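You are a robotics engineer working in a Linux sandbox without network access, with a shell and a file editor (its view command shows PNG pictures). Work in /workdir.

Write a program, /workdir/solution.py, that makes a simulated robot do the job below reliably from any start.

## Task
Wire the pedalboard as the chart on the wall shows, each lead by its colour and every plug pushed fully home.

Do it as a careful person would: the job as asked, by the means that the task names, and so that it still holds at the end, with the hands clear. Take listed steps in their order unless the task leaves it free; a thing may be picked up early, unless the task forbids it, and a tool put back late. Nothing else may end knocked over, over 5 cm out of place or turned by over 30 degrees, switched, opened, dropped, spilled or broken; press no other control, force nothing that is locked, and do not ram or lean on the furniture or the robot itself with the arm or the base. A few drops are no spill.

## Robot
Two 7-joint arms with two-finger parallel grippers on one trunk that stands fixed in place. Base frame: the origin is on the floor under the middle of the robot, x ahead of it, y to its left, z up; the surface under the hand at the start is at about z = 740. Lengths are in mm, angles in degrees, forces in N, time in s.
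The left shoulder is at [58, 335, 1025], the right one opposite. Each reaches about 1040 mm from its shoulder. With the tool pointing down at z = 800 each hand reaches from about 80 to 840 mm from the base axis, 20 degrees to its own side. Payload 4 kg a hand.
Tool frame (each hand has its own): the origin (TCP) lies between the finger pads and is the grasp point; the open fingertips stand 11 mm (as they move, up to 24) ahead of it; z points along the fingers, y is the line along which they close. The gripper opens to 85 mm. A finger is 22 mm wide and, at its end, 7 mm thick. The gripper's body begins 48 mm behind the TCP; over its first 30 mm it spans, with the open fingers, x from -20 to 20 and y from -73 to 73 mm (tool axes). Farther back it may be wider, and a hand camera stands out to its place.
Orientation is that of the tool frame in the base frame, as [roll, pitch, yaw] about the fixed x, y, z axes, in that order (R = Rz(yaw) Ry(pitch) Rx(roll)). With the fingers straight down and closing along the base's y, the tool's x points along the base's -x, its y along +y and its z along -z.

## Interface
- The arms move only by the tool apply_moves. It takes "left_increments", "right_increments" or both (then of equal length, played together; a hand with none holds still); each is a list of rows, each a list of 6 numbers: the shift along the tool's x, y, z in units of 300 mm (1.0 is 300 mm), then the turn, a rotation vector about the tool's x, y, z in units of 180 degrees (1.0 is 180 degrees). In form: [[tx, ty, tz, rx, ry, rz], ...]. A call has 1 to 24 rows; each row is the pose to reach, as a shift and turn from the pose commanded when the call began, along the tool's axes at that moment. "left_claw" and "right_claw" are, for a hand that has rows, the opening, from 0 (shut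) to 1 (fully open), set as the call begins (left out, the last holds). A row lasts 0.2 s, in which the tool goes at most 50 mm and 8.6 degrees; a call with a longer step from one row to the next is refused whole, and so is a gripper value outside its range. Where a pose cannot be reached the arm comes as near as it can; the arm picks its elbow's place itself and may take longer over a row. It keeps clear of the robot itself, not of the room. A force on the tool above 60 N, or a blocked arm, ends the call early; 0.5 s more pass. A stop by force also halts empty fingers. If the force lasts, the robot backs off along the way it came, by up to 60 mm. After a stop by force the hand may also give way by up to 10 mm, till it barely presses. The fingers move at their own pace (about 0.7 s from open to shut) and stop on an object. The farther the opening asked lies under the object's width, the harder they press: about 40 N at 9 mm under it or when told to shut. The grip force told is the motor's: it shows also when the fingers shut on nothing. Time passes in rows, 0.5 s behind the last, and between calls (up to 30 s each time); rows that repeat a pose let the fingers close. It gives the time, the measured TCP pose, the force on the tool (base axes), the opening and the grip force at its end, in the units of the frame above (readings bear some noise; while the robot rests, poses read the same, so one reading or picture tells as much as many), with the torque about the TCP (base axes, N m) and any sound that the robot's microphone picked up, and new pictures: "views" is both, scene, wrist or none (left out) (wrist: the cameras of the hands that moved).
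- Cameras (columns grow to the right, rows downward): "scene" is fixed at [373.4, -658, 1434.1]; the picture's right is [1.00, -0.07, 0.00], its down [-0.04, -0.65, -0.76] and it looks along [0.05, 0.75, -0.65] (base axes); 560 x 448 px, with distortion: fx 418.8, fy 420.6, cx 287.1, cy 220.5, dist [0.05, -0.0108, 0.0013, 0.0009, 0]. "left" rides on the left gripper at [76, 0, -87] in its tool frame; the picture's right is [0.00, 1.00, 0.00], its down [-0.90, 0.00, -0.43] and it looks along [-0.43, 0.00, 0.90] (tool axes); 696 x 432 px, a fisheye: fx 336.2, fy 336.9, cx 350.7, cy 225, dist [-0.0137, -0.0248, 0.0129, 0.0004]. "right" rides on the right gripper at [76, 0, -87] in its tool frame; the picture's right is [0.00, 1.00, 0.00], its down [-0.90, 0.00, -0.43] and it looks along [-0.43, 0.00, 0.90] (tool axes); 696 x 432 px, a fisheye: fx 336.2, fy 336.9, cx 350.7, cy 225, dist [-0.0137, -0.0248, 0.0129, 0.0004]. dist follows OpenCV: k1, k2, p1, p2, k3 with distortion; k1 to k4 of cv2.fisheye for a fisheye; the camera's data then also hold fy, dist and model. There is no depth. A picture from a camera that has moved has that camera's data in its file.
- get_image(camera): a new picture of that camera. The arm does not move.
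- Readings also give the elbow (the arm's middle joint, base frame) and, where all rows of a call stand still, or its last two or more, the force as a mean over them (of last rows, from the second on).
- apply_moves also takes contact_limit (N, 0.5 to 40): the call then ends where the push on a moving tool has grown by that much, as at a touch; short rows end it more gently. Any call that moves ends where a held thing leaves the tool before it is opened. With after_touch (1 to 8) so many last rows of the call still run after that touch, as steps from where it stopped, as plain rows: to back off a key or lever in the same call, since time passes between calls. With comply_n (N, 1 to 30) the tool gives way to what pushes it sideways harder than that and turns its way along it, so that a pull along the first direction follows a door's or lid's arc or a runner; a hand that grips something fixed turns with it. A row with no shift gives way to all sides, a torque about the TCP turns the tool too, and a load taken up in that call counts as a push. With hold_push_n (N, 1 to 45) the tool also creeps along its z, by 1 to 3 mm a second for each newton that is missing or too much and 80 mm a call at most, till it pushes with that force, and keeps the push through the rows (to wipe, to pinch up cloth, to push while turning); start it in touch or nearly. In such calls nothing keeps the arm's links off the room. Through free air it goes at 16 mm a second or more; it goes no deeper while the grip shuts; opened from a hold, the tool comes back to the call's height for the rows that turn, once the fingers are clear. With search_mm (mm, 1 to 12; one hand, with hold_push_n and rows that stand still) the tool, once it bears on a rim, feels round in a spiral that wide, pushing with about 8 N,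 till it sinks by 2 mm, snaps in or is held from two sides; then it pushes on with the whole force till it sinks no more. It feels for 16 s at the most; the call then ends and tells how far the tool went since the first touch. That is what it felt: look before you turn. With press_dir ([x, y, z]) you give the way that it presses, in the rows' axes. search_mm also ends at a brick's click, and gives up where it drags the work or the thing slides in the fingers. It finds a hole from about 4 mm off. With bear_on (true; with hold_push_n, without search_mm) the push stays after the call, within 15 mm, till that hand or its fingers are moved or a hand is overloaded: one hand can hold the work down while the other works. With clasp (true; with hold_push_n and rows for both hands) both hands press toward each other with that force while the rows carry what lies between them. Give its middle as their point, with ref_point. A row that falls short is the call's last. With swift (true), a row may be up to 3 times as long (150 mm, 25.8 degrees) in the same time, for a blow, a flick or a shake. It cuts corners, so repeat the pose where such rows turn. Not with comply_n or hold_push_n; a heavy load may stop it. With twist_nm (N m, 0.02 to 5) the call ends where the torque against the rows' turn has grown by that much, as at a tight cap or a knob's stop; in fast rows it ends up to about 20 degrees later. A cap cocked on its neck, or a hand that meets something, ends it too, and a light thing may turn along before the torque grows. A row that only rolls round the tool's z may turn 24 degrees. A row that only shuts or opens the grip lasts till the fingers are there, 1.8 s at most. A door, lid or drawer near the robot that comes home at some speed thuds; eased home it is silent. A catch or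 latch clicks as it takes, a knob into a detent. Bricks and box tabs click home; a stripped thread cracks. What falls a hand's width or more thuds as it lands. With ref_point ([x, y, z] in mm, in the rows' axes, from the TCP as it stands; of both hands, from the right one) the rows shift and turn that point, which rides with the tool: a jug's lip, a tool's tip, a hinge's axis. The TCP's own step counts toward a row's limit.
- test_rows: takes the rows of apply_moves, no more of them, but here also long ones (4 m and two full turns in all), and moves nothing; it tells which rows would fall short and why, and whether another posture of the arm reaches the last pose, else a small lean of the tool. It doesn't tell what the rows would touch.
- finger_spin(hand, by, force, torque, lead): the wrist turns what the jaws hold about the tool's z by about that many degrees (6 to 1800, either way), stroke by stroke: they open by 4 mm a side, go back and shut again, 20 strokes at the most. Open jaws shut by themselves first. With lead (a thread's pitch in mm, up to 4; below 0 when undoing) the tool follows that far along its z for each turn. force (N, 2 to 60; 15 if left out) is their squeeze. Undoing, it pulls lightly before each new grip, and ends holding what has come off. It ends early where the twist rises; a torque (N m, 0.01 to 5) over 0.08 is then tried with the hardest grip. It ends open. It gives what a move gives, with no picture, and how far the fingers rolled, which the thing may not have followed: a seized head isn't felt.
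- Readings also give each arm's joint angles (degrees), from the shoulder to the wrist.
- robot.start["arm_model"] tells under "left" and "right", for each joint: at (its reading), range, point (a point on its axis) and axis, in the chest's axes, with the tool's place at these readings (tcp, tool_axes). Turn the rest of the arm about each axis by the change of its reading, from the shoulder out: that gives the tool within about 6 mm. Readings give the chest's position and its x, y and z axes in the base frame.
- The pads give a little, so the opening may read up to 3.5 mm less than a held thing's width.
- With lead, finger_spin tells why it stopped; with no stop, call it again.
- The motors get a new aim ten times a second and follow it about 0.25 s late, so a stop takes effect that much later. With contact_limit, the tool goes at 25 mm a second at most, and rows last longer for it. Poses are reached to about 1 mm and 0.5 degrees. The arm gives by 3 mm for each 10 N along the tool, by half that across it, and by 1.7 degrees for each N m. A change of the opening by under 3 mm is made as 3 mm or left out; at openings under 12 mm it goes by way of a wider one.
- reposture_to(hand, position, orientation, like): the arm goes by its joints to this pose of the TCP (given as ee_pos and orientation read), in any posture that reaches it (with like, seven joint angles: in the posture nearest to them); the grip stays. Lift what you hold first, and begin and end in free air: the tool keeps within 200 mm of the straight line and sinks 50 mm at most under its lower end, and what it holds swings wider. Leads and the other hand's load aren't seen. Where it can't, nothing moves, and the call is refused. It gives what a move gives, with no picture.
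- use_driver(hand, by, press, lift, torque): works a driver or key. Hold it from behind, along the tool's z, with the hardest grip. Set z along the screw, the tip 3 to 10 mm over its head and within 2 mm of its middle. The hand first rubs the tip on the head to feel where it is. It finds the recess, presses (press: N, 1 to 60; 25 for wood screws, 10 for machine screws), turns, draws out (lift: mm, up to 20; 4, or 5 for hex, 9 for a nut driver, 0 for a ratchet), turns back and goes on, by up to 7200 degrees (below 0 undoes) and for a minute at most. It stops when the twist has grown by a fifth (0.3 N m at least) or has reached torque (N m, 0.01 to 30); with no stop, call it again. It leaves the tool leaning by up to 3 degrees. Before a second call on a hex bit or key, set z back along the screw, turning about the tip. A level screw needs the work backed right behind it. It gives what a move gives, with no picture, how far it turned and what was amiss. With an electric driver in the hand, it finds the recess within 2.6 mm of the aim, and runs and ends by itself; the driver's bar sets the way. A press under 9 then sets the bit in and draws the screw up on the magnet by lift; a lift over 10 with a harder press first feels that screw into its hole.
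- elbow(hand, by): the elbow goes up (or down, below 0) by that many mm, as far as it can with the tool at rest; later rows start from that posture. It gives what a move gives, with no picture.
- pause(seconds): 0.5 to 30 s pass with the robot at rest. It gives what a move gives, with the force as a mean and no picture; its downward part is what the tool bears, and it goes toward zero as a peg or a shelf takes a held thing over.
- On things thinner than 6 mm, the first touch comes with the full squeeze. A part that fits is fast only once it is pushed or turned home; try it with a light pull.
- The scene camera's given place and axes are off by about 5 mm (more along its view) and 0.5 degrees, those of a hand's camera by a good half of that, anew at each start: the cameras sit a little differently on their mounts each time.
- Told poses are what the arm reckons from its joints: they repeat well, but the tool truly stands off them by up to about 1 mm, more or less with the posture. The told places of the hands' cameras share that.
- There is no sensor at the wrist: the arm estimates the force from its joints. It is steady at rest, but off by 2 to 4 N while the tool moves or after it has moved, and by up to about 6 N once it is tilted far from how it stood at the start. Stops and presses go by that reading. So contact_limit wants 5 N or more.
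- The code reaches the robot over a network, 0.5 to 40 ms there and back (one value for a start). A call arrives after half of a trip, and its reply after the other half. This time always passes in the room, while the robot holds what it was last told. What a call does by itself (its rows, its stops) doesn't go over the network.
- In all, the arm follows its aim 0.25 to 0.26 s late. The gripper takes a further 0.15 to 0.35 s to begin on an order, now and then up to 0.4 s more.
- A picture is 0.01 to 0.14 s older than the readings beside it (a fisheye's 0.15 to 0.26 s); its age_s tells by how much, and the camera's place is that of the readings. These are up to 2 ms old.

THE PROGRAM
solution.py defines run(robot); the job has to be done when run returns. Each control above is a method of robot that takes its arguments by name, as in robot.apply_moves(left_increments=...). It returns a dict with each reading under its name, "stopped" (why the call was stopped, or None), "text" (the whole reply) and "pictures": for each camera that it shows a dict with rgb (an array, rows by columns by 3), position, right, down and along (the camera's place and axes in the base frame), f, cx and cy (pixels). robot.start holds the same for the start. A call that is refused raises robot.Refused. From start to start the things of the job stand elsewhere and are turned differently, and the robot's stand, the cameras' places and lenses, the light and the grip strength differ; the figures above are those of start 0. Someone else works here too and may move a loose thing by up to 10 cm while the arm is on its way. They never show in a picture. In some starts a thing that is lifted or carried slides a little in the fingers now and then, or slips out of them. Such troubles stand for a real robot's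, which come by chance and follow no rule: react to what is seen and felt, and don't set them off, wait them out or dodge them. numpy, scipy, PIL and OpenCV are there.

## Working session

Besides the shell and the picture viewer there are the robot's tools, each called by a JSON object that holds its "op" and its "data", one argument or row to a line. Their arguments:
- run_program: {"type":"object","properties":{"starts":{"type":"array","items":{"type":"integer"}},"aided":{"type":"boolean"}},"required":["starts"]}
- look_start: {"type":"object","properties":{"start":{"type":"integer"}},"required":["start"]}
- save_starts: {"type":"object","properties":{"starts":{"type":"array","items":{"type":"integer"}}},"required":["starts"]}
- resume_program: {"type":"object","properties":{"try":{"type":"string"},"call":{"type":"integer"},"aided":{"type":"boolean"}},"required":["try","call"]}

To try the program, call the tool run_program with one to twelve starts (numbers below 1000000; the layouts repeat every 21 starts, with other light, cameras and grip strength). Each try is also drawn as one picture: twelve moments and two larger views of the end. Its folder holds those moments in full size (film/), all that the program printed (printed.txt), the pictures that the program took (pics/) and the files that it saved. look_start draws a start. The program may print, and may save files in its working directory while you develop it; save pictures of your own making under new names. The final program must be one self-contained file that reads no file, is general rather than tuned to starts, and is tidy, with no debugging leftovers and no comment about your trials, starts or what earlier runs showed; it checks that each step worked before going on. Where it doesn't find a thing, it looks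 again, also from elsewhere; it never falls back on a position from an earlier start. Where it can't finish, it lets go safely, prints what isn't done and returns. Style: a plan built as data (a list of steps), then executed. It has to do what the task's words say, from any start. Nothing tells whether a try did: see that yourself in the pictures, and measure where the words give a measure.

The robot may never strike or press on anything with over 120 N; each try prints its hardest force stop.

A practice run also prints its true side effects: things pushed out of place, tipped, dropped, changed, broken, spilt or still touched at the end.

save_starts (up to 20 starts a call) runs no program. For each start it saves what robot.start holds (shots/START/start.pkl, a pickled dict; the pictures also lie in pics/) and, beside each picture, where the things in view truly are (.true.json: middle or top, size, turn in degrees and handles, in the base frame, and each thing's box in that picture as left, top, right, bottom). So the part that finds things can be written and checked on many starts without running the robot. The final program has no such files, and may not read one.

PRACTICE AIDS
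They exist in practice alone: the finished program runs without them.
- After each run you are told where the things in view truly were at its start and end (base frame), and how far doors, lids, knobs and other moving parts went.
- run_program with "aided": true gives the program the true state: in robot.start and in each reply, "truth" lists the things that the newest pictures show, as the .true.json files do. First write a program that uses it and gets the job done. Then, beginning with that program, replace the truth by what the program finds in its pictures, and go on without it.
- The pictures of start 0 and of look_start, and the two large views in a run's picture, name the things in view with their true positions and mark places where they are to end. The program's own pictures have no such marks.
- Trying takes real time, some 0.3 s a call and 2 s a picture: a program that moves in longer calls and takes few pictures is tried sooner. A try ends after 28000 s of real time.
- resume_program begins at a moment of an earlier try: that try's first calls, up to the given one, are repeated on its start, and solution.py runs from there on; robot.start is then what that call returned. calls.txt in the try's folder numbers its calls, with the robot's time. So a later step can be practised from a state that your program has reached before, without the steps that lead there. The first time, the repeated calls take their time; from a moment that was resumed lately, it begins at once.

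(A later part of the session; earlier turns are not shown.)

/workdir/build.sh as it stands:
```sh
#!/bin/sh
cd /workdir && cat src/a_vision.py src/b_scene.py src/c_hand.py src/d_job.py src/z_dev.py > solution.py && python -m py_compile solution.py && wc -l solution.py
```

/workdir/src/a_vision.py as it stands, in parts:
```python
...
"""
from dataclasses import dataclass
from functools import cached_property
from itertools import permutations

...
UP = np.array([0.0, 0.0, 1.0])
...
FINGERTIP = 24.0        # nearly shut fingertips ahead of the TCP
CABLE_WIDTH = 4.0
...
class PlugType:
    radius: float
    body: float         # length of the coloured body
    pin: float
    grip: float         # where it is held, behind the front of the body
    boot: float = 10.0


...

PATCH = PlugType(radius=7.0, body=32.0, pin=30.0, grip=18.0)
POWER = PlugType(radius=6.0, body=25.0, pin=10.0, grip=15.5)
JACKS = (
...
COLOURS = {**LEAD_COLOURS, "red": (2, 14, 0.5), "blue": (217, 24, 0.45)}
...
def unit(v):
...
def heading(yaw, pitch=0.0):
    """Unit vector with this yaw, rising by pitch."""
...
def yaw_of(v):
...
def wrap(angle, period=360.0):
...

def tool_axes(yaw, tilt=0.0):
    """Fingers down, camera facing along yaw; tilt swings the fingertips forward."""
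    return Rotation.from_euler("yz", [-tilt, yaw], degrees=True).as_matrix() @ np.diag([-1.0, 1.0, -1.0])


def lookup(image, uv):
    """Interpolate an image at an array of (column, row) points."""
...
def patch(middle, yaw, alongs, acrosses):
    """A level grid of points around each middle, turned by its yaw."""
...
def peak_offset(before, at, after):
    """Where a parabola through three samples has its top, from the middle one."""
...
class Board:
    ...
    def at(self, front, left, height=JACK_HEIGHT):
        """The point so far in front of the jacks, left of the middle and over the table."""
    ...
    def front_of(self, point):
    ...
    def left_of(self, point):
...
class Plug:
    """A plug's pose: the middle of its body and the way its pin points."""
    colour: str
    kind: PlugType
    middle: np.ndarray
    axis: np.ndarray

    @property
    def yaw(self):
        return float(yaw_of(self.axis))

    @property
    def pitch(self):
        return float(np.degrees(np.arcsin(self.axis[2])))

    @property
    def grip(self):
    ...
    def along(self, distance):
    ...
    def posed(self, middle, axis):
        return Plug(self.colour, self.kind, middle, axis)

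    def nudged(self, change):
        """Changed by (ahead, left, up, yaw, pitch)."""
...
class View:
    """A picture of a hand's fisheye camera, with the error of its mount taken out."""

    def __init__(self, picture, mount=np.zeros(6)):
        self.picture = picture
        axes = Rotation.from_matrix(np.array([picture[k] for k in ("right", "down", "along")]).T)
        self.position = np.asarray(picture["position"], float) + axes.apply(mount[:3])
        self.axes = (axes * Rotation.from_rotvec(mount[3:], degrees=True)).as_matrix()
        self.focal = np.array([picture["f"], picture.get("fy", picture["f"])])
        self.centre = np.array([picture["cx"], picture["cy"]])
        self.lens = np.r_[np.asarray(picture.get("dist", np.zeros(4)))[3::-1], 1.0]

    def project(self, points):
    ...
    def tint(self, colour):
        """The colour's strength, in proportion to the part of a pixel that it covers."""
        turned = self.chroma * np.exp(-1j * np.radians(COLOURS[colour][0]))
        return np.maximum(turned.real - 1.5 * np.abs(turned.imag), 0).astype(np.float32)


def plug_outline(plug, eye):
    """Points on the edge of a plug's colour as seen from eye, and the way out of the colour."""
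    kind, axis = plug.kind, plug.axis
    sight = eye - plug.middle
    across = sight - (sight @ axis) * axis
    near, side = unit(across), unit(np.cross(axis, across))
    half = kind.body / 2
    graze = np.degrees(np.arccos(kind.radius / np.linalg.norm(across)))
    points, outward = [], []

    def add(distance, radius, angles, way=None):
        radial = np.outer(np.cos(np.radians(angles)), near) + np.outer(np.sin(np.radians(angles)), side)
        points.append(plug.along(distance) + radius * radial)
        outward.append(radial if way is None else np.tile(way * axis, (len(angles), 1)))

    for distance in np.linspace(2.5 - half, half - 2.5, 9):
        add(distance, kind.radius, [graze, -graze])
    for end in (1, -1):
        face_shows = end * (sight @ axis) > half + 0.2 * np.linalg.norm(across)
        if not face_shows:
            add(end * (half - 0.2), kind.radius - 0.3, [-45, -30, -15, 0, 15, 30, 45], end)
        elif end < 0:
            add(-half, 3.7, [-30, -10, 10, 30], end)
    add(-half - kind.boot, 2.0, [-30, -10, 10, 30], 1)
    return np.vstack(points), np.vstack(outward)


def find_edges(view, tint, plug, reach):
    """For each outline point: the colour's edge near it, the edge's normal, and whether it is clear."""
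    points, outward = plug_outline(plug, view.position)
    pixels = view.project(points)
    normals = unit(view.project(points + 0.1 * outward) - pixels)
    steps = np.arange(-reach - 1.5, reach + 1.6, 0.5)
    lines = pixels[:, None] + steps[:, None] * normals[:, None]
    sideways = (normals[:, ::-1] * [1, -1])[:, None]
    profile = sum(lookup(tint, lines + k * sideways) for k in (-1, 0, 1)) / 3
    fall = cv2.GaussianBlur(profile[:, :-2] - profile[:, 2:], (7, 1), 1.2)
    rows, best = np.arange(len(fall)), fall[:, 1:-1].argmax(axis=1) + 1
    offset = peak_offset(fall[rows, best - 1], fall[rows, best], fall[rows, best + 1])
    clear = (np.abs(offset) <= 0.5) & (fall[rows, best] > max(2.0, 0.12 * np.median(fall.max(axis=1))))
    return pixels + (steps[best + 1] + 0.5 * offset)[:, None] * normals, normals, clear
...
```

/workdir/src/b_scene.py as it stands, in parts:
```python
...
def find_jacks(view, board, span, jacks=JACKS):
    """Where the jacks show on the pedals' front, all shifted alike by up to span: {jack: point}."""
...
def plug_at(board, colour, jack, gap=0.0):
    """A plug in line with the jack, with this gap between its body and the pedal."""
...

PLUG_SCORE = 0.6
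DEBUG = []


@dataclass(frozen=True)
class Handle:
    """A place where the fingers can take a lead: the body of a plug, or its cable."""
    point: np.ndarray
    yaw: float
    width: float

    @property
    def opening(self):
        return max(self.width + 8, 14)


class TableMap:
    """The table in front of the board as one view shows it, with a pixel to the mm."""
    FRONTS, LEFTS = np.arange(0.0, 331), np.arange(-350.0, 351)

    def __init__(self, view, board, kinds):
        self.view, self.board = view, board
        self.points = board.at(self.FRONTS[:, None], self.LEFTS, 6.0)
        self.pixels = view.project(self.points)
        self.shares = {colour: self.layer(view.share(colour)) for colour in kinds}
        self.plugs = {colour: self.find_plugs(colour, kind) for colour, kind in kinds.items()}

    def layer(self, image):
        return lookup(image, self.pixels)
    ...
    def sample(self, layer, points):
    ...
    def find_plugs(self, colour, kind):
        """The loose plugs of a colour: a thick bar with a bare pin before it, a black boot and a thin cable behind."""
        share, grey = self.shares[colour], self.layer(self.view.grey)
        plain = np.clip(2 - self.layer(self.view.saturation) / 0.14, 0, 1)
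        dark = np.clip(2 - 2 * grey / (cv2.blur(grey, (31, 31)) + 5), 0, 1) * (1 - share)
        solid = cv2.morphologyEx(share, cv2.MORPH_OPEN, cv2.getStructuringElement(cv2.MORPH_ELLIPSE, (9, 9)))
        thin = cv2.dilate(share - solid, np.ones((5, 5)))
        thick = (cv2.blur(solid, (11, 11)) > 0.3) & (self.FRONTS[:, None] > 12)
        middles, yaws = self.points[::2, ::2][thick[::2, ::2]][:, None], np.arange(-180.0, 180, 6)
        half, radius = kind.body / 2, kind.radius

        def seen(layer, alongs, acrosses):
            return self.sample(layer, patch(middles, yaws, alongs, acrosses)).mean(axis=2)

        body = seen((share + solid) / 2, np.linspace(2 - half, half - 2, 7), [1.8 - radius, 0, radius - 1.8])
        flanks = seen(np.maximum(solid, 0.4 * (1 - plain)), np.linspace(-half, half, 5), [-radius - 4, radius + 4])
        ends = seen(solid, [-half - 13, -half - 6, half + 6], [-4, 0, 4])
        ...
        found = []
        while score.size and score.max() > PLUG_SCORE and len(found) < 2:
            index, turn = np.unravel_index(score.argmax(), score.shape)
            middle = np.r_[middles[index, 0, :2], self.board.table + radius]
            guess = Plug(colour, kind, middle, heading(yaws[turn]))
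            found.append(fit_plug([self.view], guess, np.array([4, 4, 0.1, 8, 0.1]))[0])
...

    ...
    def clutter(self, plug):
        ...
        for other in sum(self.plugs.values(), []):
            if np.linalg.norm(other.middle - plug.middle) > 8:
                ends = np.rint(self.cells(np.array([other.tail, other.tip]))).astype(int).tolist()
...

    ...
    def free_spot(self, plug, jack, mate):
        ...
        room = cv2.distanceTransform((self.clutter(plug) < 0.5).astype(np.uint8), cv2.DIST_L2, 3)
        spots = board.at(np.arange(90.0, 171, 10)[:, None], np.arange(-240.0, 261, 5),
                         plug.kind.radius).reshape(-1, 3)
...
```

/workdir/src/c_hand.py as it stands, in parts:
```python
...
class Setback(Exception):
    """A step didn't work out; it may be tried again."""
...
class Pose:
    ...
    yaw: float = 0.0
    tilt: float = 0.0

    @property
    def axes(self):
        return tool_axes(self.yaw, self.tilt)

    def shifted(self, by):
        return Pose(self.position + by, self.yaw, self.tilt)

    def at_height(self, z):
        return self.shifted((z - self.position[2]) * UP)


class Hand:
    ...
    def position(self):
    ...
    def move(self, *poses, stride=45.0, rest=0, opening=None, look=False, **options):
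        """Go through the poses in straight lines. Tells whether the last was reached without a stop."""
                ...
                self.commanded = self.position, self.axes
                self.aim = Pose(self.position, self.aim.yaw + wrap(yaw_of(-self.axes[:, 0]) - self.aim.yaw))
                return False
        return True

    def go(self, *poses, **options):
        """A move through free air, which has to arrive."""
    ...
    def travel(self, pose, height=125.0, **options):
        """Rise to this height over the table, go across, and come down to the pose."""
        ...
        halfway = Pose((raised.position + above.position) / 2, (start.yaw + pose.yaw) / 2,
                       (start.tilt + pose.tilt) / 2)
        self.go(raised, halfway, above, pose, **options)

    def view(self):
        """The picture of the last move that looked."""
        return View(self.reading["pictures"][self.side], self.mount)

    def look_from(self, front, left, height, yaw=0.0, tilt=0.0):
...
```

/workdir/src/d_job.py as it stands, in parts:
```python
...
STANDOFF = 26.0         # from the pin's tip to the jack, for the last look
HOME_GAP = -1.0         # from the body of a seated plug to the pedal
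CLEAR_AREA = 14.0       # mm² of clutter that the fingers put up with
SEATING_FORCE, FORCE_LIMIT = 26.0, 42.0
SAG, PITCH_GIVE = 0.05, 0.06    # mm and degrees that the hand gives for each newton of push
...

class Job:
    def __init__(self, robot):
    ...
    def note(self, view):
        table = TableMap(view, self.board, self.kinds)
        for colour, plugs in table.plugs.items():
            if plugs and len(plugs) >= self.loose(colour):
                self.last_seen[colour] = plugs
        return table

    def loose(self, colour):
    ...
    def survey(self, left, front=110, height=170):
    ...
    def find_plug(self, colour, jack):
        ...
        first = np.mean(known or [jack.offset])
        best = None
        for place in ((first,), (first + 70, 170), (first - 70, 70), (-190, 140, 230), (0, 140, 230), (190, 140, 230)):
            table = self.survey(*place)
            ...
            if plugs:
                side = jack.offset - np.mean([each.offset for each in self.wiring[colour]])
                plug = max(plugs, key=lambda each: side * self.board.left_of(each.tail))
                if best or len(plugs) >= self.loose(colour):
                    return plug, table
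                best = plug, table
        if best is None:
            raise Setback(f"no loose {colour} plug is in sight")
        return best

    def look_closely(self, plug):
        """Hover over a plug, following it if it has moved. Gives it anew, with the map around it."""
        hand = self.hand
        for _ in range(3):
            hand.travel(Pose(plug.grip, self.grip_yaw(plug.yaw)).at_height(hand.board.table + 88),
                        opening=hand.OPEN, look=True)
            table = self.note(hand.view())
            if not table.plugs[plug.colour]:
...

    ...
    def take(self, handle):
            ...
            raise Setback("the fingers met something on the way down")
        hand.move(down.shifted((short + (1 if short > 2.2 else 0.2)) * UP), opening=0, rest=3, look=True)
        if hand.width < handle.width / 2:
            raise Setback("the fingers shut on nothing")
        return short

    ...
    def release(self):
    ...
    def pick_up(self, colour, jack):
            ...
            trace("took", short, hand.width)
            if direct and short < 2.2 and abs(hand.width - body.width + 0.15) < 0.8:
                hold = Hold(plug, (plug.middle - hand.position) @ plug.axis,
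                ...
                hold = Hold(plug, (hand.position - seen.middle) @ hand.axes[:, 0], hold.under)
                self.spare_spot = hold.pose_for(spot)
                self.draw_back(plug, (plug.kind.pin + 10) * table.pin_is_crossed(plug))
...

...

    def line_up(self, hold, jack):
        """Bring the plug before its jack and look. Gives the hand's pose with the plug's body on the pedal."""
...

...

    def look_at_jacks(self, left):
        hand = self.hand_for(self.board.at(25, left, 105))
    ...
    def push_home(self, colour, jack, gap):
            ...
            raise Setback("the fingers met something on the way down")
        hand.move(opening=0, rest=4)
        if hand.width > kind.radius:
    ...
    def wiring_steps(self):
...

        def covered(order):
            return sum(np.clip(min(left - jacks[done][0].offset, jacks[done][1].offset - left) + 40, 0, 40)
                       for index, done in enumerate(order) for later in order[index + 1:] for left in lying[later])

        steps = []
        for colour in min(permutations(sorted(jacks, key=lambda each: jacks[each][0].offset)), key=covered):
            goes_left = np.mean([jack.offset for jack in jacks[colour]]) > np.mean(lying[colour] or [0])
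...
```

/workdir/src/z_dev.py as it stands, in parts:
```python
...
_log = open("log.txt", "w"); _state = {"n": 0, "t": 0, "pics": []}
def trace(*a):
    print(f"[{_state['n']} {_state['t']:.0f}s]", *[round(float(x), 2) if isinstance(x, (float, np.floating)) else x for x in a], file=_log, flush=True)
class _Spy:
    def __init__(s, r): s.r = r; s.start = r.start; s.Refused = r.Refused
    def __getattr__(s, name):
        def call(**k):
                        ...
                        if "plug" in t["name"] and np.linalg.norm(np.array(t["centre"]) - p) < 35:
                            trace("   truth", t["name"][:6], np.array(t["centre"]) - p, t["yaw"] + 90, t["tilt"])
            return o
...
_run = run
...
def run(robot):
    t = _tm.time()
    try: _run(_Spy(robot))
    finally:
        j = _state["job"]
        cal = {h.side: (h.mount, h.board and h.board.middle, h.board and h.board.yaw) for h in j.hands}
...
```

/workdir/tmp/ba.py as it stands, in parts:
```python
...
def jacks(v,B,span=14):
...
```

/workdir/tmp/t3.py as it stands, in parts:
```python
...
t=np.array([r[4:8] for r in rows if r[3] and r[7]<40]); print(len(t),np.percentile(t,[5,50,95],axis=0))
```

View /workdir/tmp/a.png

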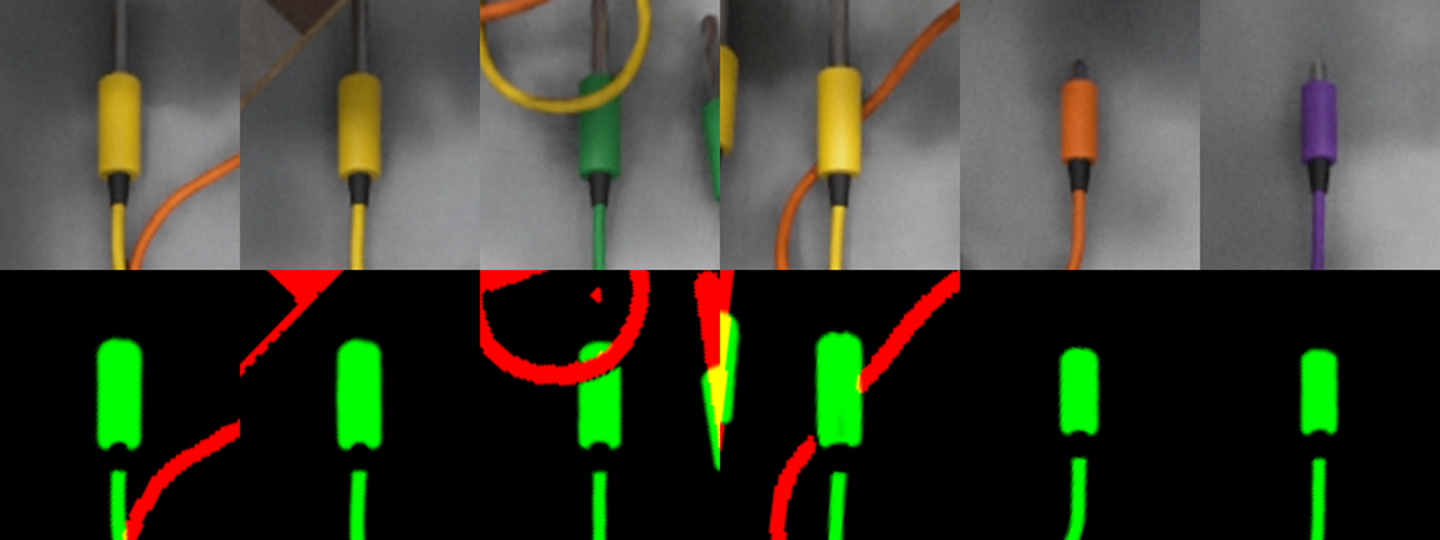

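```bash
cd /workdir && python - <<'E'
s=open('src/a_vision.py').read()
s=s.replace("from dataclasses import dataclass\n","from dataclasses import dataclass, replace\n")
s=s.replace('''    grip: float         # where it is held, behind the front of the body
''','''    grip: float         # where it is held, behind the front of the body
    catch: float        # the jack's spring bears when the body is nearer to the pedal than this
''')
s=s.replace("pin=30.0, grip=18.0)","pin=28.0, grip=18.0, catch=13.0)").replace("pin=10.0, grip=15.5)","pin=9.0, grip=15.5, catch=4.8)")
s=s.replace('''def tool_axes(yaw, tilt=0.0):
    """Fingers down, camera facing along yaw; tilt swings the fingertips forward."""
    return Rotation.from_euler("yz", [-tilt, yaw], degrees=True).as_matrix() @ np.diag([-1.0, 1.0, -1.0])
''','''def tool_axes(yaw, tilt=0.0, roll=0.0):
    """Fingers down, camera facing along yaw; tilt swings the fingertips forward, roll to the left."""
    return Rotation.from_euler("yxz", [-tilt, roll, yaw], degrees=True).as_matrix() @ np.diag([-1.0, 1.0, -1.0])
''')
s=s.replace('''    axis: np.ndarray

''','''    axis: np.ndarray
    likeness: float = 0.0   # how well the picture matched when it was found

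''')
s=s.replace("return Plug(self.colour, self.kind, middle, axis)","return replace(self, middle=middle, axis=axis)")
s=s.replace('''    def __init__(self, picture, mount=np.zeros(6)):
        self.picture = picture
''','''    def __init__(self, picture, mount=np.zeros(6), shift=0.0):
        self.picture = picture
''').replace('''+ axes.apply(mount[:3])
''','''+ axes.apply(mount[:3]) + shift
''')
a=s.index('def plug_outline')
s=s[:a]+'''def plug_outline(plug, eye):
    """Points on the edge of a plug's colour as seen from eye, and the way out of the colour."""
    kind, axis = plug.kind, plug.axis
    sight = eye - plug.middle
    across = sight - (sight @ axis) * axis
    near, side = unit(across), unit(np.cross(axis, across))
    half, radius = kind.body / 2, kind.radius - 0.3
    graze = np.degrees(np.arccos(radius / np.linalg.norm(across)))
    points, outward = [], []

    def add(distance, radius, angles, way=None):
        radial = np.outer(np.cos(np.radians(angles)), near) + np.outer(np.sin(np.radians(angles)), side)
        points.append(plug.along(distance) + radius * radial)
        outward.append(radial if way is None else np.tile(way * axis, (len(angles), 1)))

    for distance in np.arange(half - 1.8, 1.5 - half, -1.0):
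        add(distance, radius, [graze, -graze])
    for end in (1, -1):
        face_shows = end * (sight @ axis) > half + 0.2 * np.linalg.norm(across)
        if not face_shows:
            add(end * (half - 0.2), radius, [-45, -30, -15, 0, 15, 30, 45], end)
        elif end < 0:
            add(-half, 3.7, [-30, -10, 10, 30], end)
    add(-half - kind.boot, CABLE_WIDTH / 2, [-30, -10, 10, 30], 1)
    for distance in (1.5, 2.2, 2.9):
        add(-half - kind.boot - distance, CABLE_WIDTH / 2, [90, -90])
    return np.vstack(points), np.vstack(outward)


def carried(points, plug, changes):
    """Where points on a plug go when it changes by (ahead, left, up, yaw, pitch)."""
    changes = np.atleast_2d(changes)
    frame = np.array([heading(plug.yaw), heading(plug.yaw + 90), UP])
    turns = Rotation.from_rotvec(np.outer(changes[:, 3], UP) - np.outer(changes[:, 4], frame[1]), degrees=True)
    return (plug.middle + changes[:, :3] @ frame)[:, None] + (points - plug.middle) @ turns.inv().as_matrix()


def find_edges(view, tint, points, outward, reach):
    """For each outline point: the colour's edge near it, the edge's normal, and whether it is clear."""
    pixels = view.project(points)
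    normals = unit(view.project(points + 0.1 * outward) - pixels)
    steps = np.arange(-reach - 1.5, reach + 1.6, 0.5)
    lines = pixels[:, None] + steps[:, None] * normals[:, None]
    sideways = (normals[:, ::-1] * [1, -1])[:, None]
    profile = sum(lookup(tint, lines + k * sideways) for k in (-1, 0, 1)) / 3
    fall = cv2.GaussianBlur(profile[:, :-2] - profile[:, 2:], (7, 1), 1.2)
    rows, best = np.arange(len(fall)), fall[:, 1:-1].argmax(axis=1) + 1
    offset = peak_offset(fall[rows, best - 1], fall[rows, best], fall[rows, best + 1])
    clear = (np.abs(offset) <= 0.5) & (fall[rows, best] > max(1e-3, 0.12 * np.median(fall.max(axis=1))))
    return pixels + (steps[best + 1] + 0.5 * offset)[:, None] * normals, normals, clear


def nothing_hidden(points, eye):
    return np.zeros(points.shape[:-1], bool)


def fit_plug(views, guess, spread, reaches=(6, 3, 2), hidden=nothing_hidden):
    """Fit a plug's outline to the views; spread tells how far (ahead, left, up, yaw, pitch) may be off.

    Gives the plug and, for the view that confirms the least of its outline, how much that is.
    """
    tints = [view.tint(guess.colour) for view in views]
    change = np.zeros(5)
    for reach in reaches:
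        start, sightings = guess.nudged(change), []
        for view, tint in zip(views, tints):
            points, outward = plug_outline(start, view.position)
            shows = ~hidden(points, view.position)
            sightings.append((view, points[shows], *find_edges(view, tint, points[shows], outward[shows], reach)))

        def misses(step):
            return [np.where(clear, ((view.project(carried(points, start, step)[0]) - edges) * normals).sum(axis=1), 9)
                    for view, points, edges, normals, clear in sightings]

        step = least_squares(lambda step: np.concatenate(misses(step) + [0.6 * (change + step) / spread]),
                             np.zeros(5), loss="soft_l1", f_scale=0.5, max_nfev=25).x
        change = change + step
    return guess.nudged(change), min(np.mean(np.abs(miss) < 1.2) for miss in misses(step))


def search_plug(views, guess, hidden):
    """Of the places where a held plug may have slid, the one whose outline suits the views best."""
    changes = np.array(list(product(np.arange(-9, 9.1, 1.5), [0], np.arange(-7.5, 9.1, 1.5), [0], range(-36, 37, 4))))
    score = -0.002 * np.abs(changes) @ [1, 0, 1, 0, 0.3]
    for view in views:
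        share = view.share(guess.colour)
        points, outward = plug_outline(guess, view.position)
        inside, outside = (carried(points + depth * outward, guess, changes) for depth in (-1.3, 1.3))
        shows = ~hidden(inside, view.position)
        contrast = view.sample(share, inside) - view.sample(share, outside)
        score = score + (contrast * shows).sum(axis=1) / (shows.sum(axis=1) + 10)
    return guess.nudged(changes[score.argmax()])
'''
s=s.replace("from itertools import permutations","from itertools import permutations, product")
s=s.replace('''        """The colour's strength, in proportion to the part of a pixel that it covers."""
        turned = self.chroma * np.exp(-1j * np.radians(COLOURS[colour][0]))
        return np.maximum(turned.real - 1.5 * np.abs(turned.imag), 0).astype(np.float32)
''','''        """The colour's strength, in proportion to the part of a pixel that it covers."""
        turned = self.chroma * np.exp(-1j * np.radians(COLOURS[colour][0]))
        return np.maximum(turned.real - 1.5 * np.abs(turned.imag), 0).astype(np.float32)
''')
open('src/a_vision.py','w').write(s)

s=open('src/b_scene.py').read()
s=s.replace('''PLUG_SCORE = 0.6
DEBUG = []
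''','''FAINT, PLAIN = 0.85, 1.25   # likeness of a plug that is partly covered, and of one in full view
DEBUG = []
''')
s=s.replace("score.max() > PLUG_SCORE","score.max() > FAINT").replace("Plug(colour, kind, middle, heading(yaws[turn]))","Plug(colour, kind, middle, heading(yaws[turn]), score.max())")
s=s.replace('''        self.pixels = view.project(self.points)
''','''        self.pixels = view.project(self.points)
        sights = self.points - view.position
        at_jacks = view.position + sights * (board.middle[2] - view.position[2]) / sights[..., 2:]
        self.usable = (unit(sights)[..., 2] < -0.62) & (board.front_of(at_jacks) > 34) & (self.FRONTS[:, None] > 12)
''')
s=s.replace("> 0.3) & (self.FRONTS[:, None] > 12)","> 0.3) & self.usable")
s=s.replace("            if np.linalg.norm(other.middle - plug.middle) > 8:","            if other.likeness > PLAIN and np.linalg.norm(other.middle - plug.middle) > 8:")
a=s.index("        spots = board.at(np.arange(90.0")
s=s[:a]+'''        spots = board.at(np.arange(90.0, 181, 10)[:, None], np.arange(-230.0, 221, 5),
                         plug.kind.radius).reshape(-1, 3)
        body = self.sample(room, patch(spots, board.yaw, np.arange(-25, 26, 5), [0])).min(axis=1)
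        pin = self.sample(room, patch(spots, board.yaw, plug.kind.body / 2 + np.arange(plug.kind.pin), [0]))
        cost = (0.1 * np.linalg.norm(spots - plug.middle, axis=1) + 0.03 * np.abs(board.left_of(spots) - jack.offset)
                - np.minimum(body, 26) - 0.4 * np.minimum(pin.min(axis=1), 10)
                + np.maximum(np.linalg.norm(spots - mate, axis=1) - 200, 0)
                + 0.3 * np.maximum(40 - np.abs(board.left_of(spots) - board.left_of(mate)), 0))
        return plug.posed(spots[cost.argmin()], board.inward)
'''
open('src/b_scene.py','w').write(s)

s=open('src/c_hand.py').read()
s=s.replace('''    tilt: float = 0.0

    @property
    def axes(self):
        return tool_axes(self.yaw, self.tilt)

    def shifted(self, by):
        return Pose(self.position + by, self.yaw, self.tilt)
''','''    tilt: float = 0.0
    roll: float = 0.0

    @property
    def axes(self):
        return tool_axes(self.yaw, self.tilt, self.roll)

    def shifted(self, by):
        return replace(self, position=self.position + by)
''')
s=s.replace('''                self.aim = Pose(self.position, self.aim.yaw + wrap(yaw_of(-self.axes[:, 0]) - self.aim.yaw))
''','''                turned = wrap(yaw_of(-self.axes[:, 0]) - self.aim.yaw)
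                self.aim = replace(self.aim, position=self.position, yaw=self.aim.yaw + turned)
''')
s=s.replace('''                       (start.tilt + pose.tilt) / 2)''','''                       (start.tilt + pose.tilt) / 2, (start.roll + pose.roll) / 2)''')
s=s.replace('''    def view(self):
        """The picture of the last move that looked."""
        return View(self.reading["pictures"][self.side], self.mount)
''','''    def view(self, board=None):
        """The picture of the last move that looked, placed by another hand's reckoning of the board if given."""
        shift = 0.0 if board is None else board.middle - self.board.middle
        return View(self.reading["pictures"][self.side], self.mount, shift)

    def hides(self, points, eye):
        """Which points between the fingers a finger hides from an eye beside them."""
        points, eye = (points - self.position) @ self.axes, (eye - self.position) @ self.axes
        if abs(eye[1]) < 40:
            return np.zeros(points.shape[:-1], bool)
        crossings = [points + (eye - points) * ((np.sign(eye[1]) * out - points[..., 1:2]) / (eye - points)[..., 1:2])
                     for out in (self.width / 2, self.width / 2 + 13)]
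        return np.any([(np.abs(each[..., 0]) < 12.5) & (each[..., 2] < FINGERTIP) for each in crossings], axis=0)
''')
open('src/c_hand.py','w').write(s)

s=open('src/d_job.py').read()
a=s.index('@dataclass(frozen=True)\nclass Hold'); b=s.index('class Job')
s=s[:a]+'''@dataclass(frozen=True)
class Hold:
    """How a plug sits between the fingers: its middle ahead of the TCP and under it, and its pin's rise."""
    plug: Plug
    ahead: float
    under: float
    pitch: float = 0.0

    def pose_for(self, plug):
        """The hand's pose that puts the held plug level in this one's place."""
        pose = Pose(plug.middle, plug.yaw, -self.pitch)
        return pose.shifted(pose.axes @ [self.ahead, 0, -self.under])

    def plug_in(self, hand):
        return self.plug.posed(hand.position + hand.axes @ [-self.ahead, 0, self.under],
                               hand.axes @ -heading(0, self.pitch))

    def seen_as(self, plug, hand):
        middle, axis = (plug.middle - hand.position) @ hand.axes, plug.axis @ hand.axes
        return Hold(plug, -middle[0], middle[2], np.degrees(np.arcsin(-axis[2])))


'''+s[b:]
s=s.replace("SEATING_FORCE, FORCE_LIMIT = 26.0, 42.0","FORCE_LIMIT = 34.0")
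s=s.replace('''        for colour, plugs in table.plugs.items():
            if plugs and len(plugs) >= self.loose(colour):
                self.last_seen[colour] = plugs
''','''        for colour, plugs in table.plugs.items():
            del plugs[max(self.loose(colour), 1):]
            if sum(plug.likeness > PLAIN for plug in plugs) >= max(self.loose(colour), 1):
                self.last_seen[colour] = plugs
''')
a=s.index("        best = None\n        for place in"); b=s.index("    def look_closely")
s=s[:a]+'''        side = jack.offset - np.mean([each.offset for each in self.wiring[colour]])
        best = None
        places = ((first,), (first + 70, 170), (first - 70, 70), (-190, 140, 230), (0, 140, 230), (190, 140, 230))
        for looks, place in enumerate(places):
            table = self.survey(*place)
            plain = [plug for plug in table.plugs[colour] if plug.likeness > PLAIN]
            if len(plain) >= self.loose(colour) or plain and looks:
                return max(plain, key=lambda plug: side * self.board.left_of(plug.tail)), table
            for plug in table.plugs[colour]:
                if best is None or plug.likeness > best[0].likeness:
                    best = plug, table
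            if best and looks >= 2:
                return best
        raise Setback(f"no loose {colour} plug is in sight")

'''+s[b:]
s=s.replace("        if hand.width < handle.width / 2:\n            raise Setback(\"the fingers shut on nothing\")","        if hand.width < 0.6:\n            raise Setback(\"the fingers shut on nothing\")")
s=s.replace("opening=0, rest=3, look=True)","opening=0, rest=4)")
a=s.index("            if direct and short < 2.2"); b=s.index("                self.spare_spot = hold.pose_for(spot)")
s=s[:a]+'''            if direct and short < 2.2 and abs(hand.width - body.width + 0.3) < 1.0:
                hold = Hold(plug, (plug.middle - hand.position) @ plug.axis,
                            FINGERTIP - plug.kind.radius + max(short - 1.2, 0))
'''+s[b:]
a=s.index("    def line_up"); b=s.index("    def look_at_jacks")
s=s[:a]+'''    def side_view(self, jack):
        """The other hand looks across at the plug that is held before a jack. None if it can't get there."""
        helper = next(hand for hand in self.hands if hand is not self.hand)
        front = self.board.front_of(self.hand.position)
        pose = Pose(helper.board.at(front - 76, jack.offset + 105 * helper.sign, 115), self.board.yaw,
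                    roll=-48 * helper.sign)
        try:
            helper.travel(pose, height=150 if helper.parked else 115, opening=14, look=True)
        except Setback as trouble:
            trace("no side view", trouble, helper.position - pose.position)
            return None
        return helper.view(self.board)

    def line_up(self, hold, jack):
        """Bring the plug before its jack and see how it sits now. Gives the hold and the jack's place."""
        hand, board = self.hand, self.board
        before = hold.pose_for(plug_at(board, hold.plug.colour, jack, jack.takes.pin + STANDOFF))
        if np.linalg.norm(hand.position - before.position) > 70:
            hand.travel(before, height=82, stride=22, look=True)
        else:
            hand.go(before, stride=10, look=True)
        if hand.width < 2 * jack.takes.radius - 2:
            raise Setback("the plug slipped out of the fingers")
        own, beside = hand.view(), self.side_view(jack)
        expected = hold.plug_in(hand)
        if beside is None:
            seen, confirmed = fit_plug([own], expected, np.array([3, 1, 0.1, 0.3, 0.1]))
        else:
            guess = search_plug([own, beside], expected, hand.hides)
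            seen, confirmed = fit_plug([own, beside], guess, np.array([3, 1, 3, 0.3, 8]), (3, 2), hand.hides)
        new = hold.seen_as(seen, hand)
        hole = find_jacks(own, board, 4, [jack]).get(jack)
        aside = 0.0 if hole is None else board.left_of(hole) - board.left_of(seen.middle)
        trace("lineup", np.array([hold.ahead, hold.under, hold.pitch]), "->", np.array([new.ahead, new.under, new.pitch]),
              "q", confirmed, "aside", aside, "centre", (seen.tip + seen.tail) / 2 - hand.position,
              "hole", None if hole is None else hole - board.at(0, jack.offset))
        if confirmed < 0.3 or abs(new.pitch) > 20 or new.under > FINGERTIP - 3:
            raise Setback("the plug sits badly in the fingers")
        return new, np.clip(aside, -2.5, 2.5) * board.left

    def push(self, home, gap, kind):
        """Push the plug along the jack, from this gap on, till it bears hard. Tells whether it is home."""
        hand, inward = self.hand, self.board.inward
        idle = hand.force @ inward
        aim, force, snapped, seated = gap, 0.0, False, False
        while force < FORCE_LIMIT and aim > -24 and not seated:
            aim -= 12 if aim > kind.pin else 4
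            pose = replace(home.shifted(SAG * force * UP - aim * inward), tilt=home.tilt + PITCH_GIVE * force)
            if not hand.move(pose, stride=2.5, rest=1):
                break
            before, gap = gap, (home.position - hand.position) @ inward
            force = max(idle - hand.force @ inward, 0)
            snapped |= "snap" in str(hand.reading.get("heard"))
            trace("  push", round(aim, 1), "gap", round(gap, 1), "F", round(force, 1), hand.reading.get("heard") or "",
                  (hand.position - home.position)[1:])
            if force > 16 and gap > kind.catch:
                break
            seated = before - gap < 0.7 and (force > 15 if snapped else force > 24 and abs(gap - HOME_GAP) < 1)
        hand.move(home.shifted(-(gap + 0.5) * inward), stride=5)
        return seated or snapped

    def insert(self, hold, jack):
        hand, board, pin = self.hand, self.board, jack.takes.pin
        for left, up in ((0, 0), (0, 1.8), (0, -1.8), (1.8, 0), (-1.8, 0)):
            hold, aside = self.line_up(hold, jack)
            home = hold.pose_for(plug_at(board, hold.plug.colour, jack))
            home = home.shifted(aside + left * board.left + (up + 0.5) * UP)
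            hand.go(home.shifted(-(pin + 15) * board.inward), home.shifted(-(pin + 4) * board.inward),
                    stride=8, rest=1)
            self.approached.add(jack)
            if self.push(home, pin + 4, jack.takes):
                return self.release()
        raise Setback(f"the plug does not go into {jack.name}")

'''+s[b:]
s=s.replace('''        def covered(order):
            return sum(np.clip(min(left - jacks[done][0].offset, jacks[done][1].offset - left) + 40, 0, 40)
                       for index, done in enumerate(order) for later in order[index + 1:] for left in lying[later])
''','''        def covered(order):
            pairs = [(jacks[done], later) for index, done in enumerate(order) for later in order[index + 1:]]
            under = sum(np.clip(min(left - pair[0].offset, pair[1].offset - left) + 25, 0, 30)
                        for pair, later in pairs for left in lying[later])
            return under + 12 * sum(pair[0].offset > jacks[later][0].offset for pair, later in pairs)
''').replace("permutations(sorted(jacks, key=lambda each: jacks[each][0].offset))","permutations(jacks)")
open('src/d_job.py','w').write(s)
s=open('src/z_dev.py').read()
s=s.replace('''def trace(*a):
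''','''def trace(*a):
    if a[0] == "SETBACK": _state["bad"] = _state.get("bad", 0) + 1
    if a[0] == "STEP" and (_state.get("bad", 0) >= 5 or _state["t"] > 750): raise SystemError("dev abort")
''').replace('''    try: _run(_Spy(robot))
''','''    try: _run(_Spy(robot))
    except SystemError as e: print(e)
''').replace('''np.array(t["centre"]) - p, t["yaw"] + 90, t["tilt"])''','''np.array(t["centre"]) - p, wrap(t["yaw"] + 90, 180), t["tilt"])''')
open('src/z_dev.py','w').write(s)
E
./build.sh; python tmp/t3.py 011 | cut -c1-120 | tail -42
```

```text
1242 solution.py
miss 011 77 green patch plug [417.0, -65.0, 747.0] 90 39 [486 262]
miss 011 78 green patch plug [417.0, -65.0, 747.0] 90 35 [493 224]
miss 011 87 green patch plug [398.0, -33.0, 747.0] 90 23 [482 167]
miss 011 88 green patch plug [398.0, -33.0, 747.0] 90 33 [506 200]
miss 011 89 green patch plug [398.0, -33.0, 747.0] 90 31 [519 159]
true low
('011', 265, 'orange') 0.88 d1.0 y13 a27 [0.35 0.13 0.   0.6  0.58 1.  ]
('011', 98, 'green') 0.99 d0.4 y0 a24 [0.39 0.12 0.   0.58 0.99 0.83]
('011', 75, 'green') 1.04 d3.5 y1 a27 [0.52 0.22 0.   0.79 1.   0.69]
('011', 99, 'green') 1.06 d0.4 y0 a29 [0.37 0.16 0.   0.96 1.   0.9 ]
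('011', 78, 'green') 1.23 d0.8 y0 a44 [0.51 0.09 0.   0.7  0.99 1.  ]
('011', 235, 'green') 1.28 d1.5 y0 a37 [0.49 0.07 0.   0.86 0.97 1.  ]
('011', 495, 'yellow') 1.32 d8.8 y1 a43 [0.75 0.03 0.   1.   0.   1.  ]
('011', 47, 'green') 1.35 d1.1 y0 a33 [0.66 0.04 0.   0.85 0.66 0.92]
('011', 496, 'yellow') 1.35 d11.5 y7 a42 [0.77 0.02 0.   1.   0.   1.  ]
('011', 342, 'orange') 1.35 d0.9 y1 a33 [0.48 0.   0.   0.92 1.   1.  ]
('011', 349, 'orange') 1.36 d0.8 y1 a33 [0.46 0.   0.   1.   1.   1.  ]
('011', 457, 'yellow') 1.38 d6.4 y0 a44 [0.81 0.03 0.   1.   0.   1.  ]
('011', 473, 'yellow') 1.38 d6.2 y1 a44 [0.81 0.03 0.   1.   0.   1.  ]
('011', 75, 'green') 1.39 d2.3 y0 a18 [0.57 0.07 0.   0.98 1.   1.  ]
false high
('011', 276, 'green') 1.11 d92.5 y28 a44 [0.33 0.06 0.   0.8  0.99 1.  ]
('011', 75, 'orange') 1.08 d79.1 y75 a31 [0.38 0.17 0.   0.99 0.89 1.  ]
('011', 618, 'orange') 1.03 d187.4 y27 a51 [0.48 0.01 0.04 0.99 0.   1.  ]
('011', 77, 'orange') 1.01 d86.5 y51 a36 [0.36 0.2  0.01 0.86 1.   1.  ]
('011', 78, 'orange') 0.94 d86.1 y51 a32 [0.34 0.2  0.   0.71 0.96 1.  ]
('011', 387, 'green') 0.93 d67.2 y22 a43 [0.34 0.08 0.02 0.38 0.93 1.  ]
('011', 687, 'orange') 0.92 d194.8 y32 a50 [0.49 0.   0.03 0.6  0.   0.93]
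('011', 373, 'green') 0.91 d77.1 y7 a42 [0.33 0.08 0.02 0.36 0.91 1.  ]
('011', 161, 'orange') 0.91 d999.0 y0 a52 [0.45 0.03 0.04 0.94 0.   0.79]
('011', 161, 'orange') 0.91 d999.0 y0 a50 [0.45 0.03 0.12 0.16 0.89 0.97]
('011', 87, 'orange') 0.90 d103.8 y27 a21 [0.31 0.2  0.   0.69 0.93 1.  ]
('011', 617, 'orange') 0.90 d170.2 y24 a50 [0.46 0.02 0.11 0.02 0.87 1.  ]
('011', 98, 'orange') 0.90 d94.2 y78 a22 [0.41 0.16 0.   0.43 0.93 0.8 ]
('011', 218, 'green') 0.89 d25.0 y87 a50 [0.29 0.   0.   0.98 0.   1.  ]
('011', 217, 'orange') 0.88 d999.0 y0 a51 [0.42 0.07 0.09 0.17 0.87 1.  ]
('011', 88, 'orange') 0.88 d103.4 y58 a31 [0.34 0.13 0.   0.31 0.99 0.92]
('011', 665, 'orange') 0.86 d183.9 y30 a51 [0.48 0.   0.16 0.06 0.77 1.  ]
288 [[ 1.48  0.43  0.04  6.15]
 [ 1.84  1.28  0.45 28.18]
 [ 1.89  3.47  4.76 38.7 ]]
```

{"op": "run_program", "data": {
  "starts": [0,5,3],
  "aided": true
}}

```text
start 0: the program ran to its end; ended at 512 s after 245 calls; force stops 0; side effects: none; picture: runs/012_start0/film.png
truly, at the start (base frame, mm): yellow patch lead middle [359.0, 150.0, 744.0]; yellow patch plug middle [455.0, 211.0, 747.0], turned -69.0 degrees; yellow patch plug middle [473.0, 162.0, 747.0], turned -71.0 degrees; green patch lead middle [310.0, -102.0, 743.0]; green patch plug middle [390.0, -22.0, 747.0], turned -58.0 degrees; green patch plug middle [418.0, -66.0, 747.0], turned -58.0 degrees; orange power lead middle [336.0, 104.0, 744.0]; orange power plug middle [438.0, 92.0, 746.0], turned -110.0 degrees; orange power plug middle [423.0, 45.0, 746.0], turned -113.0 degrees; purple power lead middle [342.0, -245.0, 743.0]; purple power plug middle [424.0, -179.0, 746.0], turned -66.0 degrees; purple power plug middle [445.0,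 -227.0, 746.0], turned -66.0 degrees; knurled bushing nut middle [271.0, -315.0, 755.0], turned -90.0 degrees; knurled bushing nut middle [271.0, -355.0, 755.0], turned -90.0 degrees; bushing holder middle [271.0, -375.0, 747.0], turned -90.0 degrees; door lever middle [772.0, 661.0, 1021.0], turned to -0.0 degrees (shut 0.0, open 40.0)
truly, at the end (base frame, mm): yellow patch lead middle [429.0, 112.0, 765.0]; yellow patch plug middle [535.0, 157.0, 783.0], turned -90.0 degrees; yellow patch plug middle [535.0, 106.0, 783.0], turned -90.0 degrees; green patch lead middle [435.0, -43.0, 763.0]; green patch plug middle [535.0, 40.0, 783.0], turned -90.0 degrees; green patch plug middle [535.0, -126.0, 783.0], turned -90.0 degrees; orange power lead middle [430.0, 40.0, 764.0]; orange power plug middle [528.0, 73.0, 783.0], turned -90.0 degrees; orange power plug middle [528.0, -11.0, 783.0], turned -90.0 degrees; purple power lead middle [430.0, -116.0, 763.0]; purple power plug middle [528.0, -75.0, 783.0], turned -90.0 degrees; purple power plug middle [528.0, -159.0, 783.0], turned -90.0 degrees; knurled bushing nut middle [271.0, -435.0, 755.0], turned -90.0 degrees; knurled bushing nut middle [271.0, -395.0, 755.0], turned -90.0 degrees; ukulele neck middle [369.0, -535.0, 752.0], turned -90.0 degrees; knurled bushing nut middle [271.0, -355.0, 755.0], turned -90.0 degrees
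truly, parts that move: door lever turns from 0 (shut) to 40 (open) degrees: -0 at the start, -0 to -0 on the way, -0 at the end
plug the green lead into FUZZ OUT: the plug sits badly in the fingers
plug the orange lead into FUZZ DC: the plug sits badly in the fingers
The pedalboard is wired.

start 5: the program ran to its end; ended at 422 s after 205 calls; force stops 0; side effects: none; picture: runs/012_start5/film.png
truly, at the start (base frame, mm): yellow patch lead middle [289.0, 199.0, 743.0]; yellow patch plug middle [394.0, 243.0, 747.0], turned -80.0 degrees; yellow patch plug middle [403.0, 192.0, 747.0], turned -80.0 degrees; green patch lead middle [383.0, -123.0, 743.0]; green patch plug middle [487.0, -78.0, 747.0], turned -80.0 degrees; green patch plug middle [497.0, -129.0, 747.0], turned -80.0 degrees; orange power lead middle [288.0, 87.0, 743.0]; orange power plug middle [383.0, 130.0, 746.0], turned -80.0 degrees; orange power plug middle [392.0, 79.0, 746.0], turned -80.0 degrees; purple power lead middle [368.0, -273.0, 748.0]; purple power plug middle [445.0, -206.0, 746.0], turned -63.0 degrees; purple power plug middle [469.0, -252.0, 746.0], turned -63.0 degrees; knurled bushing nut middle [271.0, -315.0, 755.0], turned -90.0 degrees; knurled bushing nut middle [271.0, -355.0, 755.0], turned -90.0 degrees; bushing holder middle [271.0, -375.0, 747.0], turned -90.0 degrees; knurled bushing nut middle [271.0, -395.0, 755.0], turned -90.0 degrees
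truly, at the end (base frame, mm): yellow patch lead middle [426.0, 131.0, 764.0]; yellow patch plug middle [535.0, 157.0, 783.0], turned -90.0 degrees; yellow patch plug middle [535.0, 106.0, 783.0], turned -90.0 degrees; green patch lead middle [435.0, -42.0, 762.0]; green patch plug middle [535.0, 40.0, 783.0], turned -90.0 degrees; green patch plug middle [535.0, -126.0, 783.0], turned -90.0 degrees; orange power lead middle [430.0, 30.0, 763.0]; orange power plug middle [528.0, 73.0, 783.0], turned -90.0 degrees; orange power plug middle [528.0, -11.0, 783.0], turned -90.0 degrees; purple power lead middle [430.0, -116.0, 764.0]; purple power plug middle [528.0, -75.0, 783.0], turned -90.0 degrees; purple power plug middle [528.0, -159.0, 783.0], turned -89.0 degrees; knurled bushing nut middle [271.0, -435.0, 755.0], turned -90.0 degrees; knurled bushing nut middle [271.0, -395.0, 755.0], turned -90.0 degrees; ukulele neck middle [369.0, -534.0, 752.0], turned -90.0 degrees; knurled bushing nut middle [271.0, -355.0, 755.0], turned -90.0 degrees
truly, parts that move: door lever turns from 0 (shut) to 40 (open) degrees: -0 at the start, -0 to -0 on the way, -0 at the end
The pedalboard is wired.

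start 3: the program ran to its end; ended at 21 s after 8 calls; force stops 0; side effects: none; picture: runs/012_start3/film.png
truly, at the start (base frame, mm): yellow patch lead middle [368.0, 283.0, 743.0]; yellow patch plug middle [479.0, 258.0, 747.0], turned -115.0 degrees; yellow patch plug middle [457.0, 211.0, 747.0], turned -115.0 degrees; green patch lead middle [366.0, 6.0, 743.0]; green patch plug middle [478.0, 19.0, 747.0], turned -97.0 degrees; green patch plug middle [473.0, -33.0, 747.0], turned -97.0 degrees; orange power lead middle [350.0, 185.0, 743.0]; orange power plug middle [446.0, 142.0, 746.0], turned -129.0 degrees; orange power plug middle [413.0, 102.0, 746.0], turned -129.0 degrees; purple power lead middle [342.0, -211.0, 743.0]; purple power plug middle [432.0, -164.0, 746.0], turned -71.0 degrees; purple power plug middle [449.0, -214.0, 746.0], turned -71.0 degrees; knurled bushing nut middle [271.0, -265.0, 755.0], turned -90.0 degrees; knurled bushing nut middle [271.0, -305.0, 755.0], turned -90.0 degrees; bushing holder middle [271.0, -325.0, 747.0], turned -90.0 degrees; knurled bushing nut middle [271.0, -345.0, 755.0], turned -90.0 degrees
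truly, at the end (base frame, mm): yellow patch lead middle [368.0, 283.0, 743.0]; yellow patch plug middle [479.0, 258.0, 747.0], turned -115.0 degrees; yellow patch plug middle [457.0, 211.0, 747.0], turned -115.0 degrees; green patch lead middle [366.0, 6.0, 743.0]; green patch plug middle [478.0, 19.0, 747.0], turned -97.0 degrees; green patch plug middle [473.0, -33.0, 747.0], turned -97.0 degrees; orange power lead middle [350.0, 185.0, 743.0]; orange power plug middle [446.0, 142.0, 746.0], turned -129.0 degrees; orange power plug middle [413.0, 102.0, 746.0], turned -129.0 degrees; purple power lead middle [342.0, -211.0, 743.0]; purple power plug middle [432.0, -164.0, 746.0], turned -71.0 degrees; purple power plug middle [449.0, -214.0, 746.0], turned -71.0 degrees; ukulele neck middle [369.0, -485.0, 752.0], turned -90.0 degrees; knurled bushing nut middle [271.0, -385.0, 755.0], turned -90.0 degrees; white string guide middle [280.0, -450.0, 746.0], turned -90.0 degrees; knurled bushing nut middle [271.0, -345.0, 755.0], turned -90.0 degrees
calibrate the left camera: the left hand did not get through: None
calibrate the left camera: the left hand did not get through: None
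take the hands away: the left hand did not get through: None
take the hands away: the left hand did not get through: None
Not done: calibrate the left camera
```

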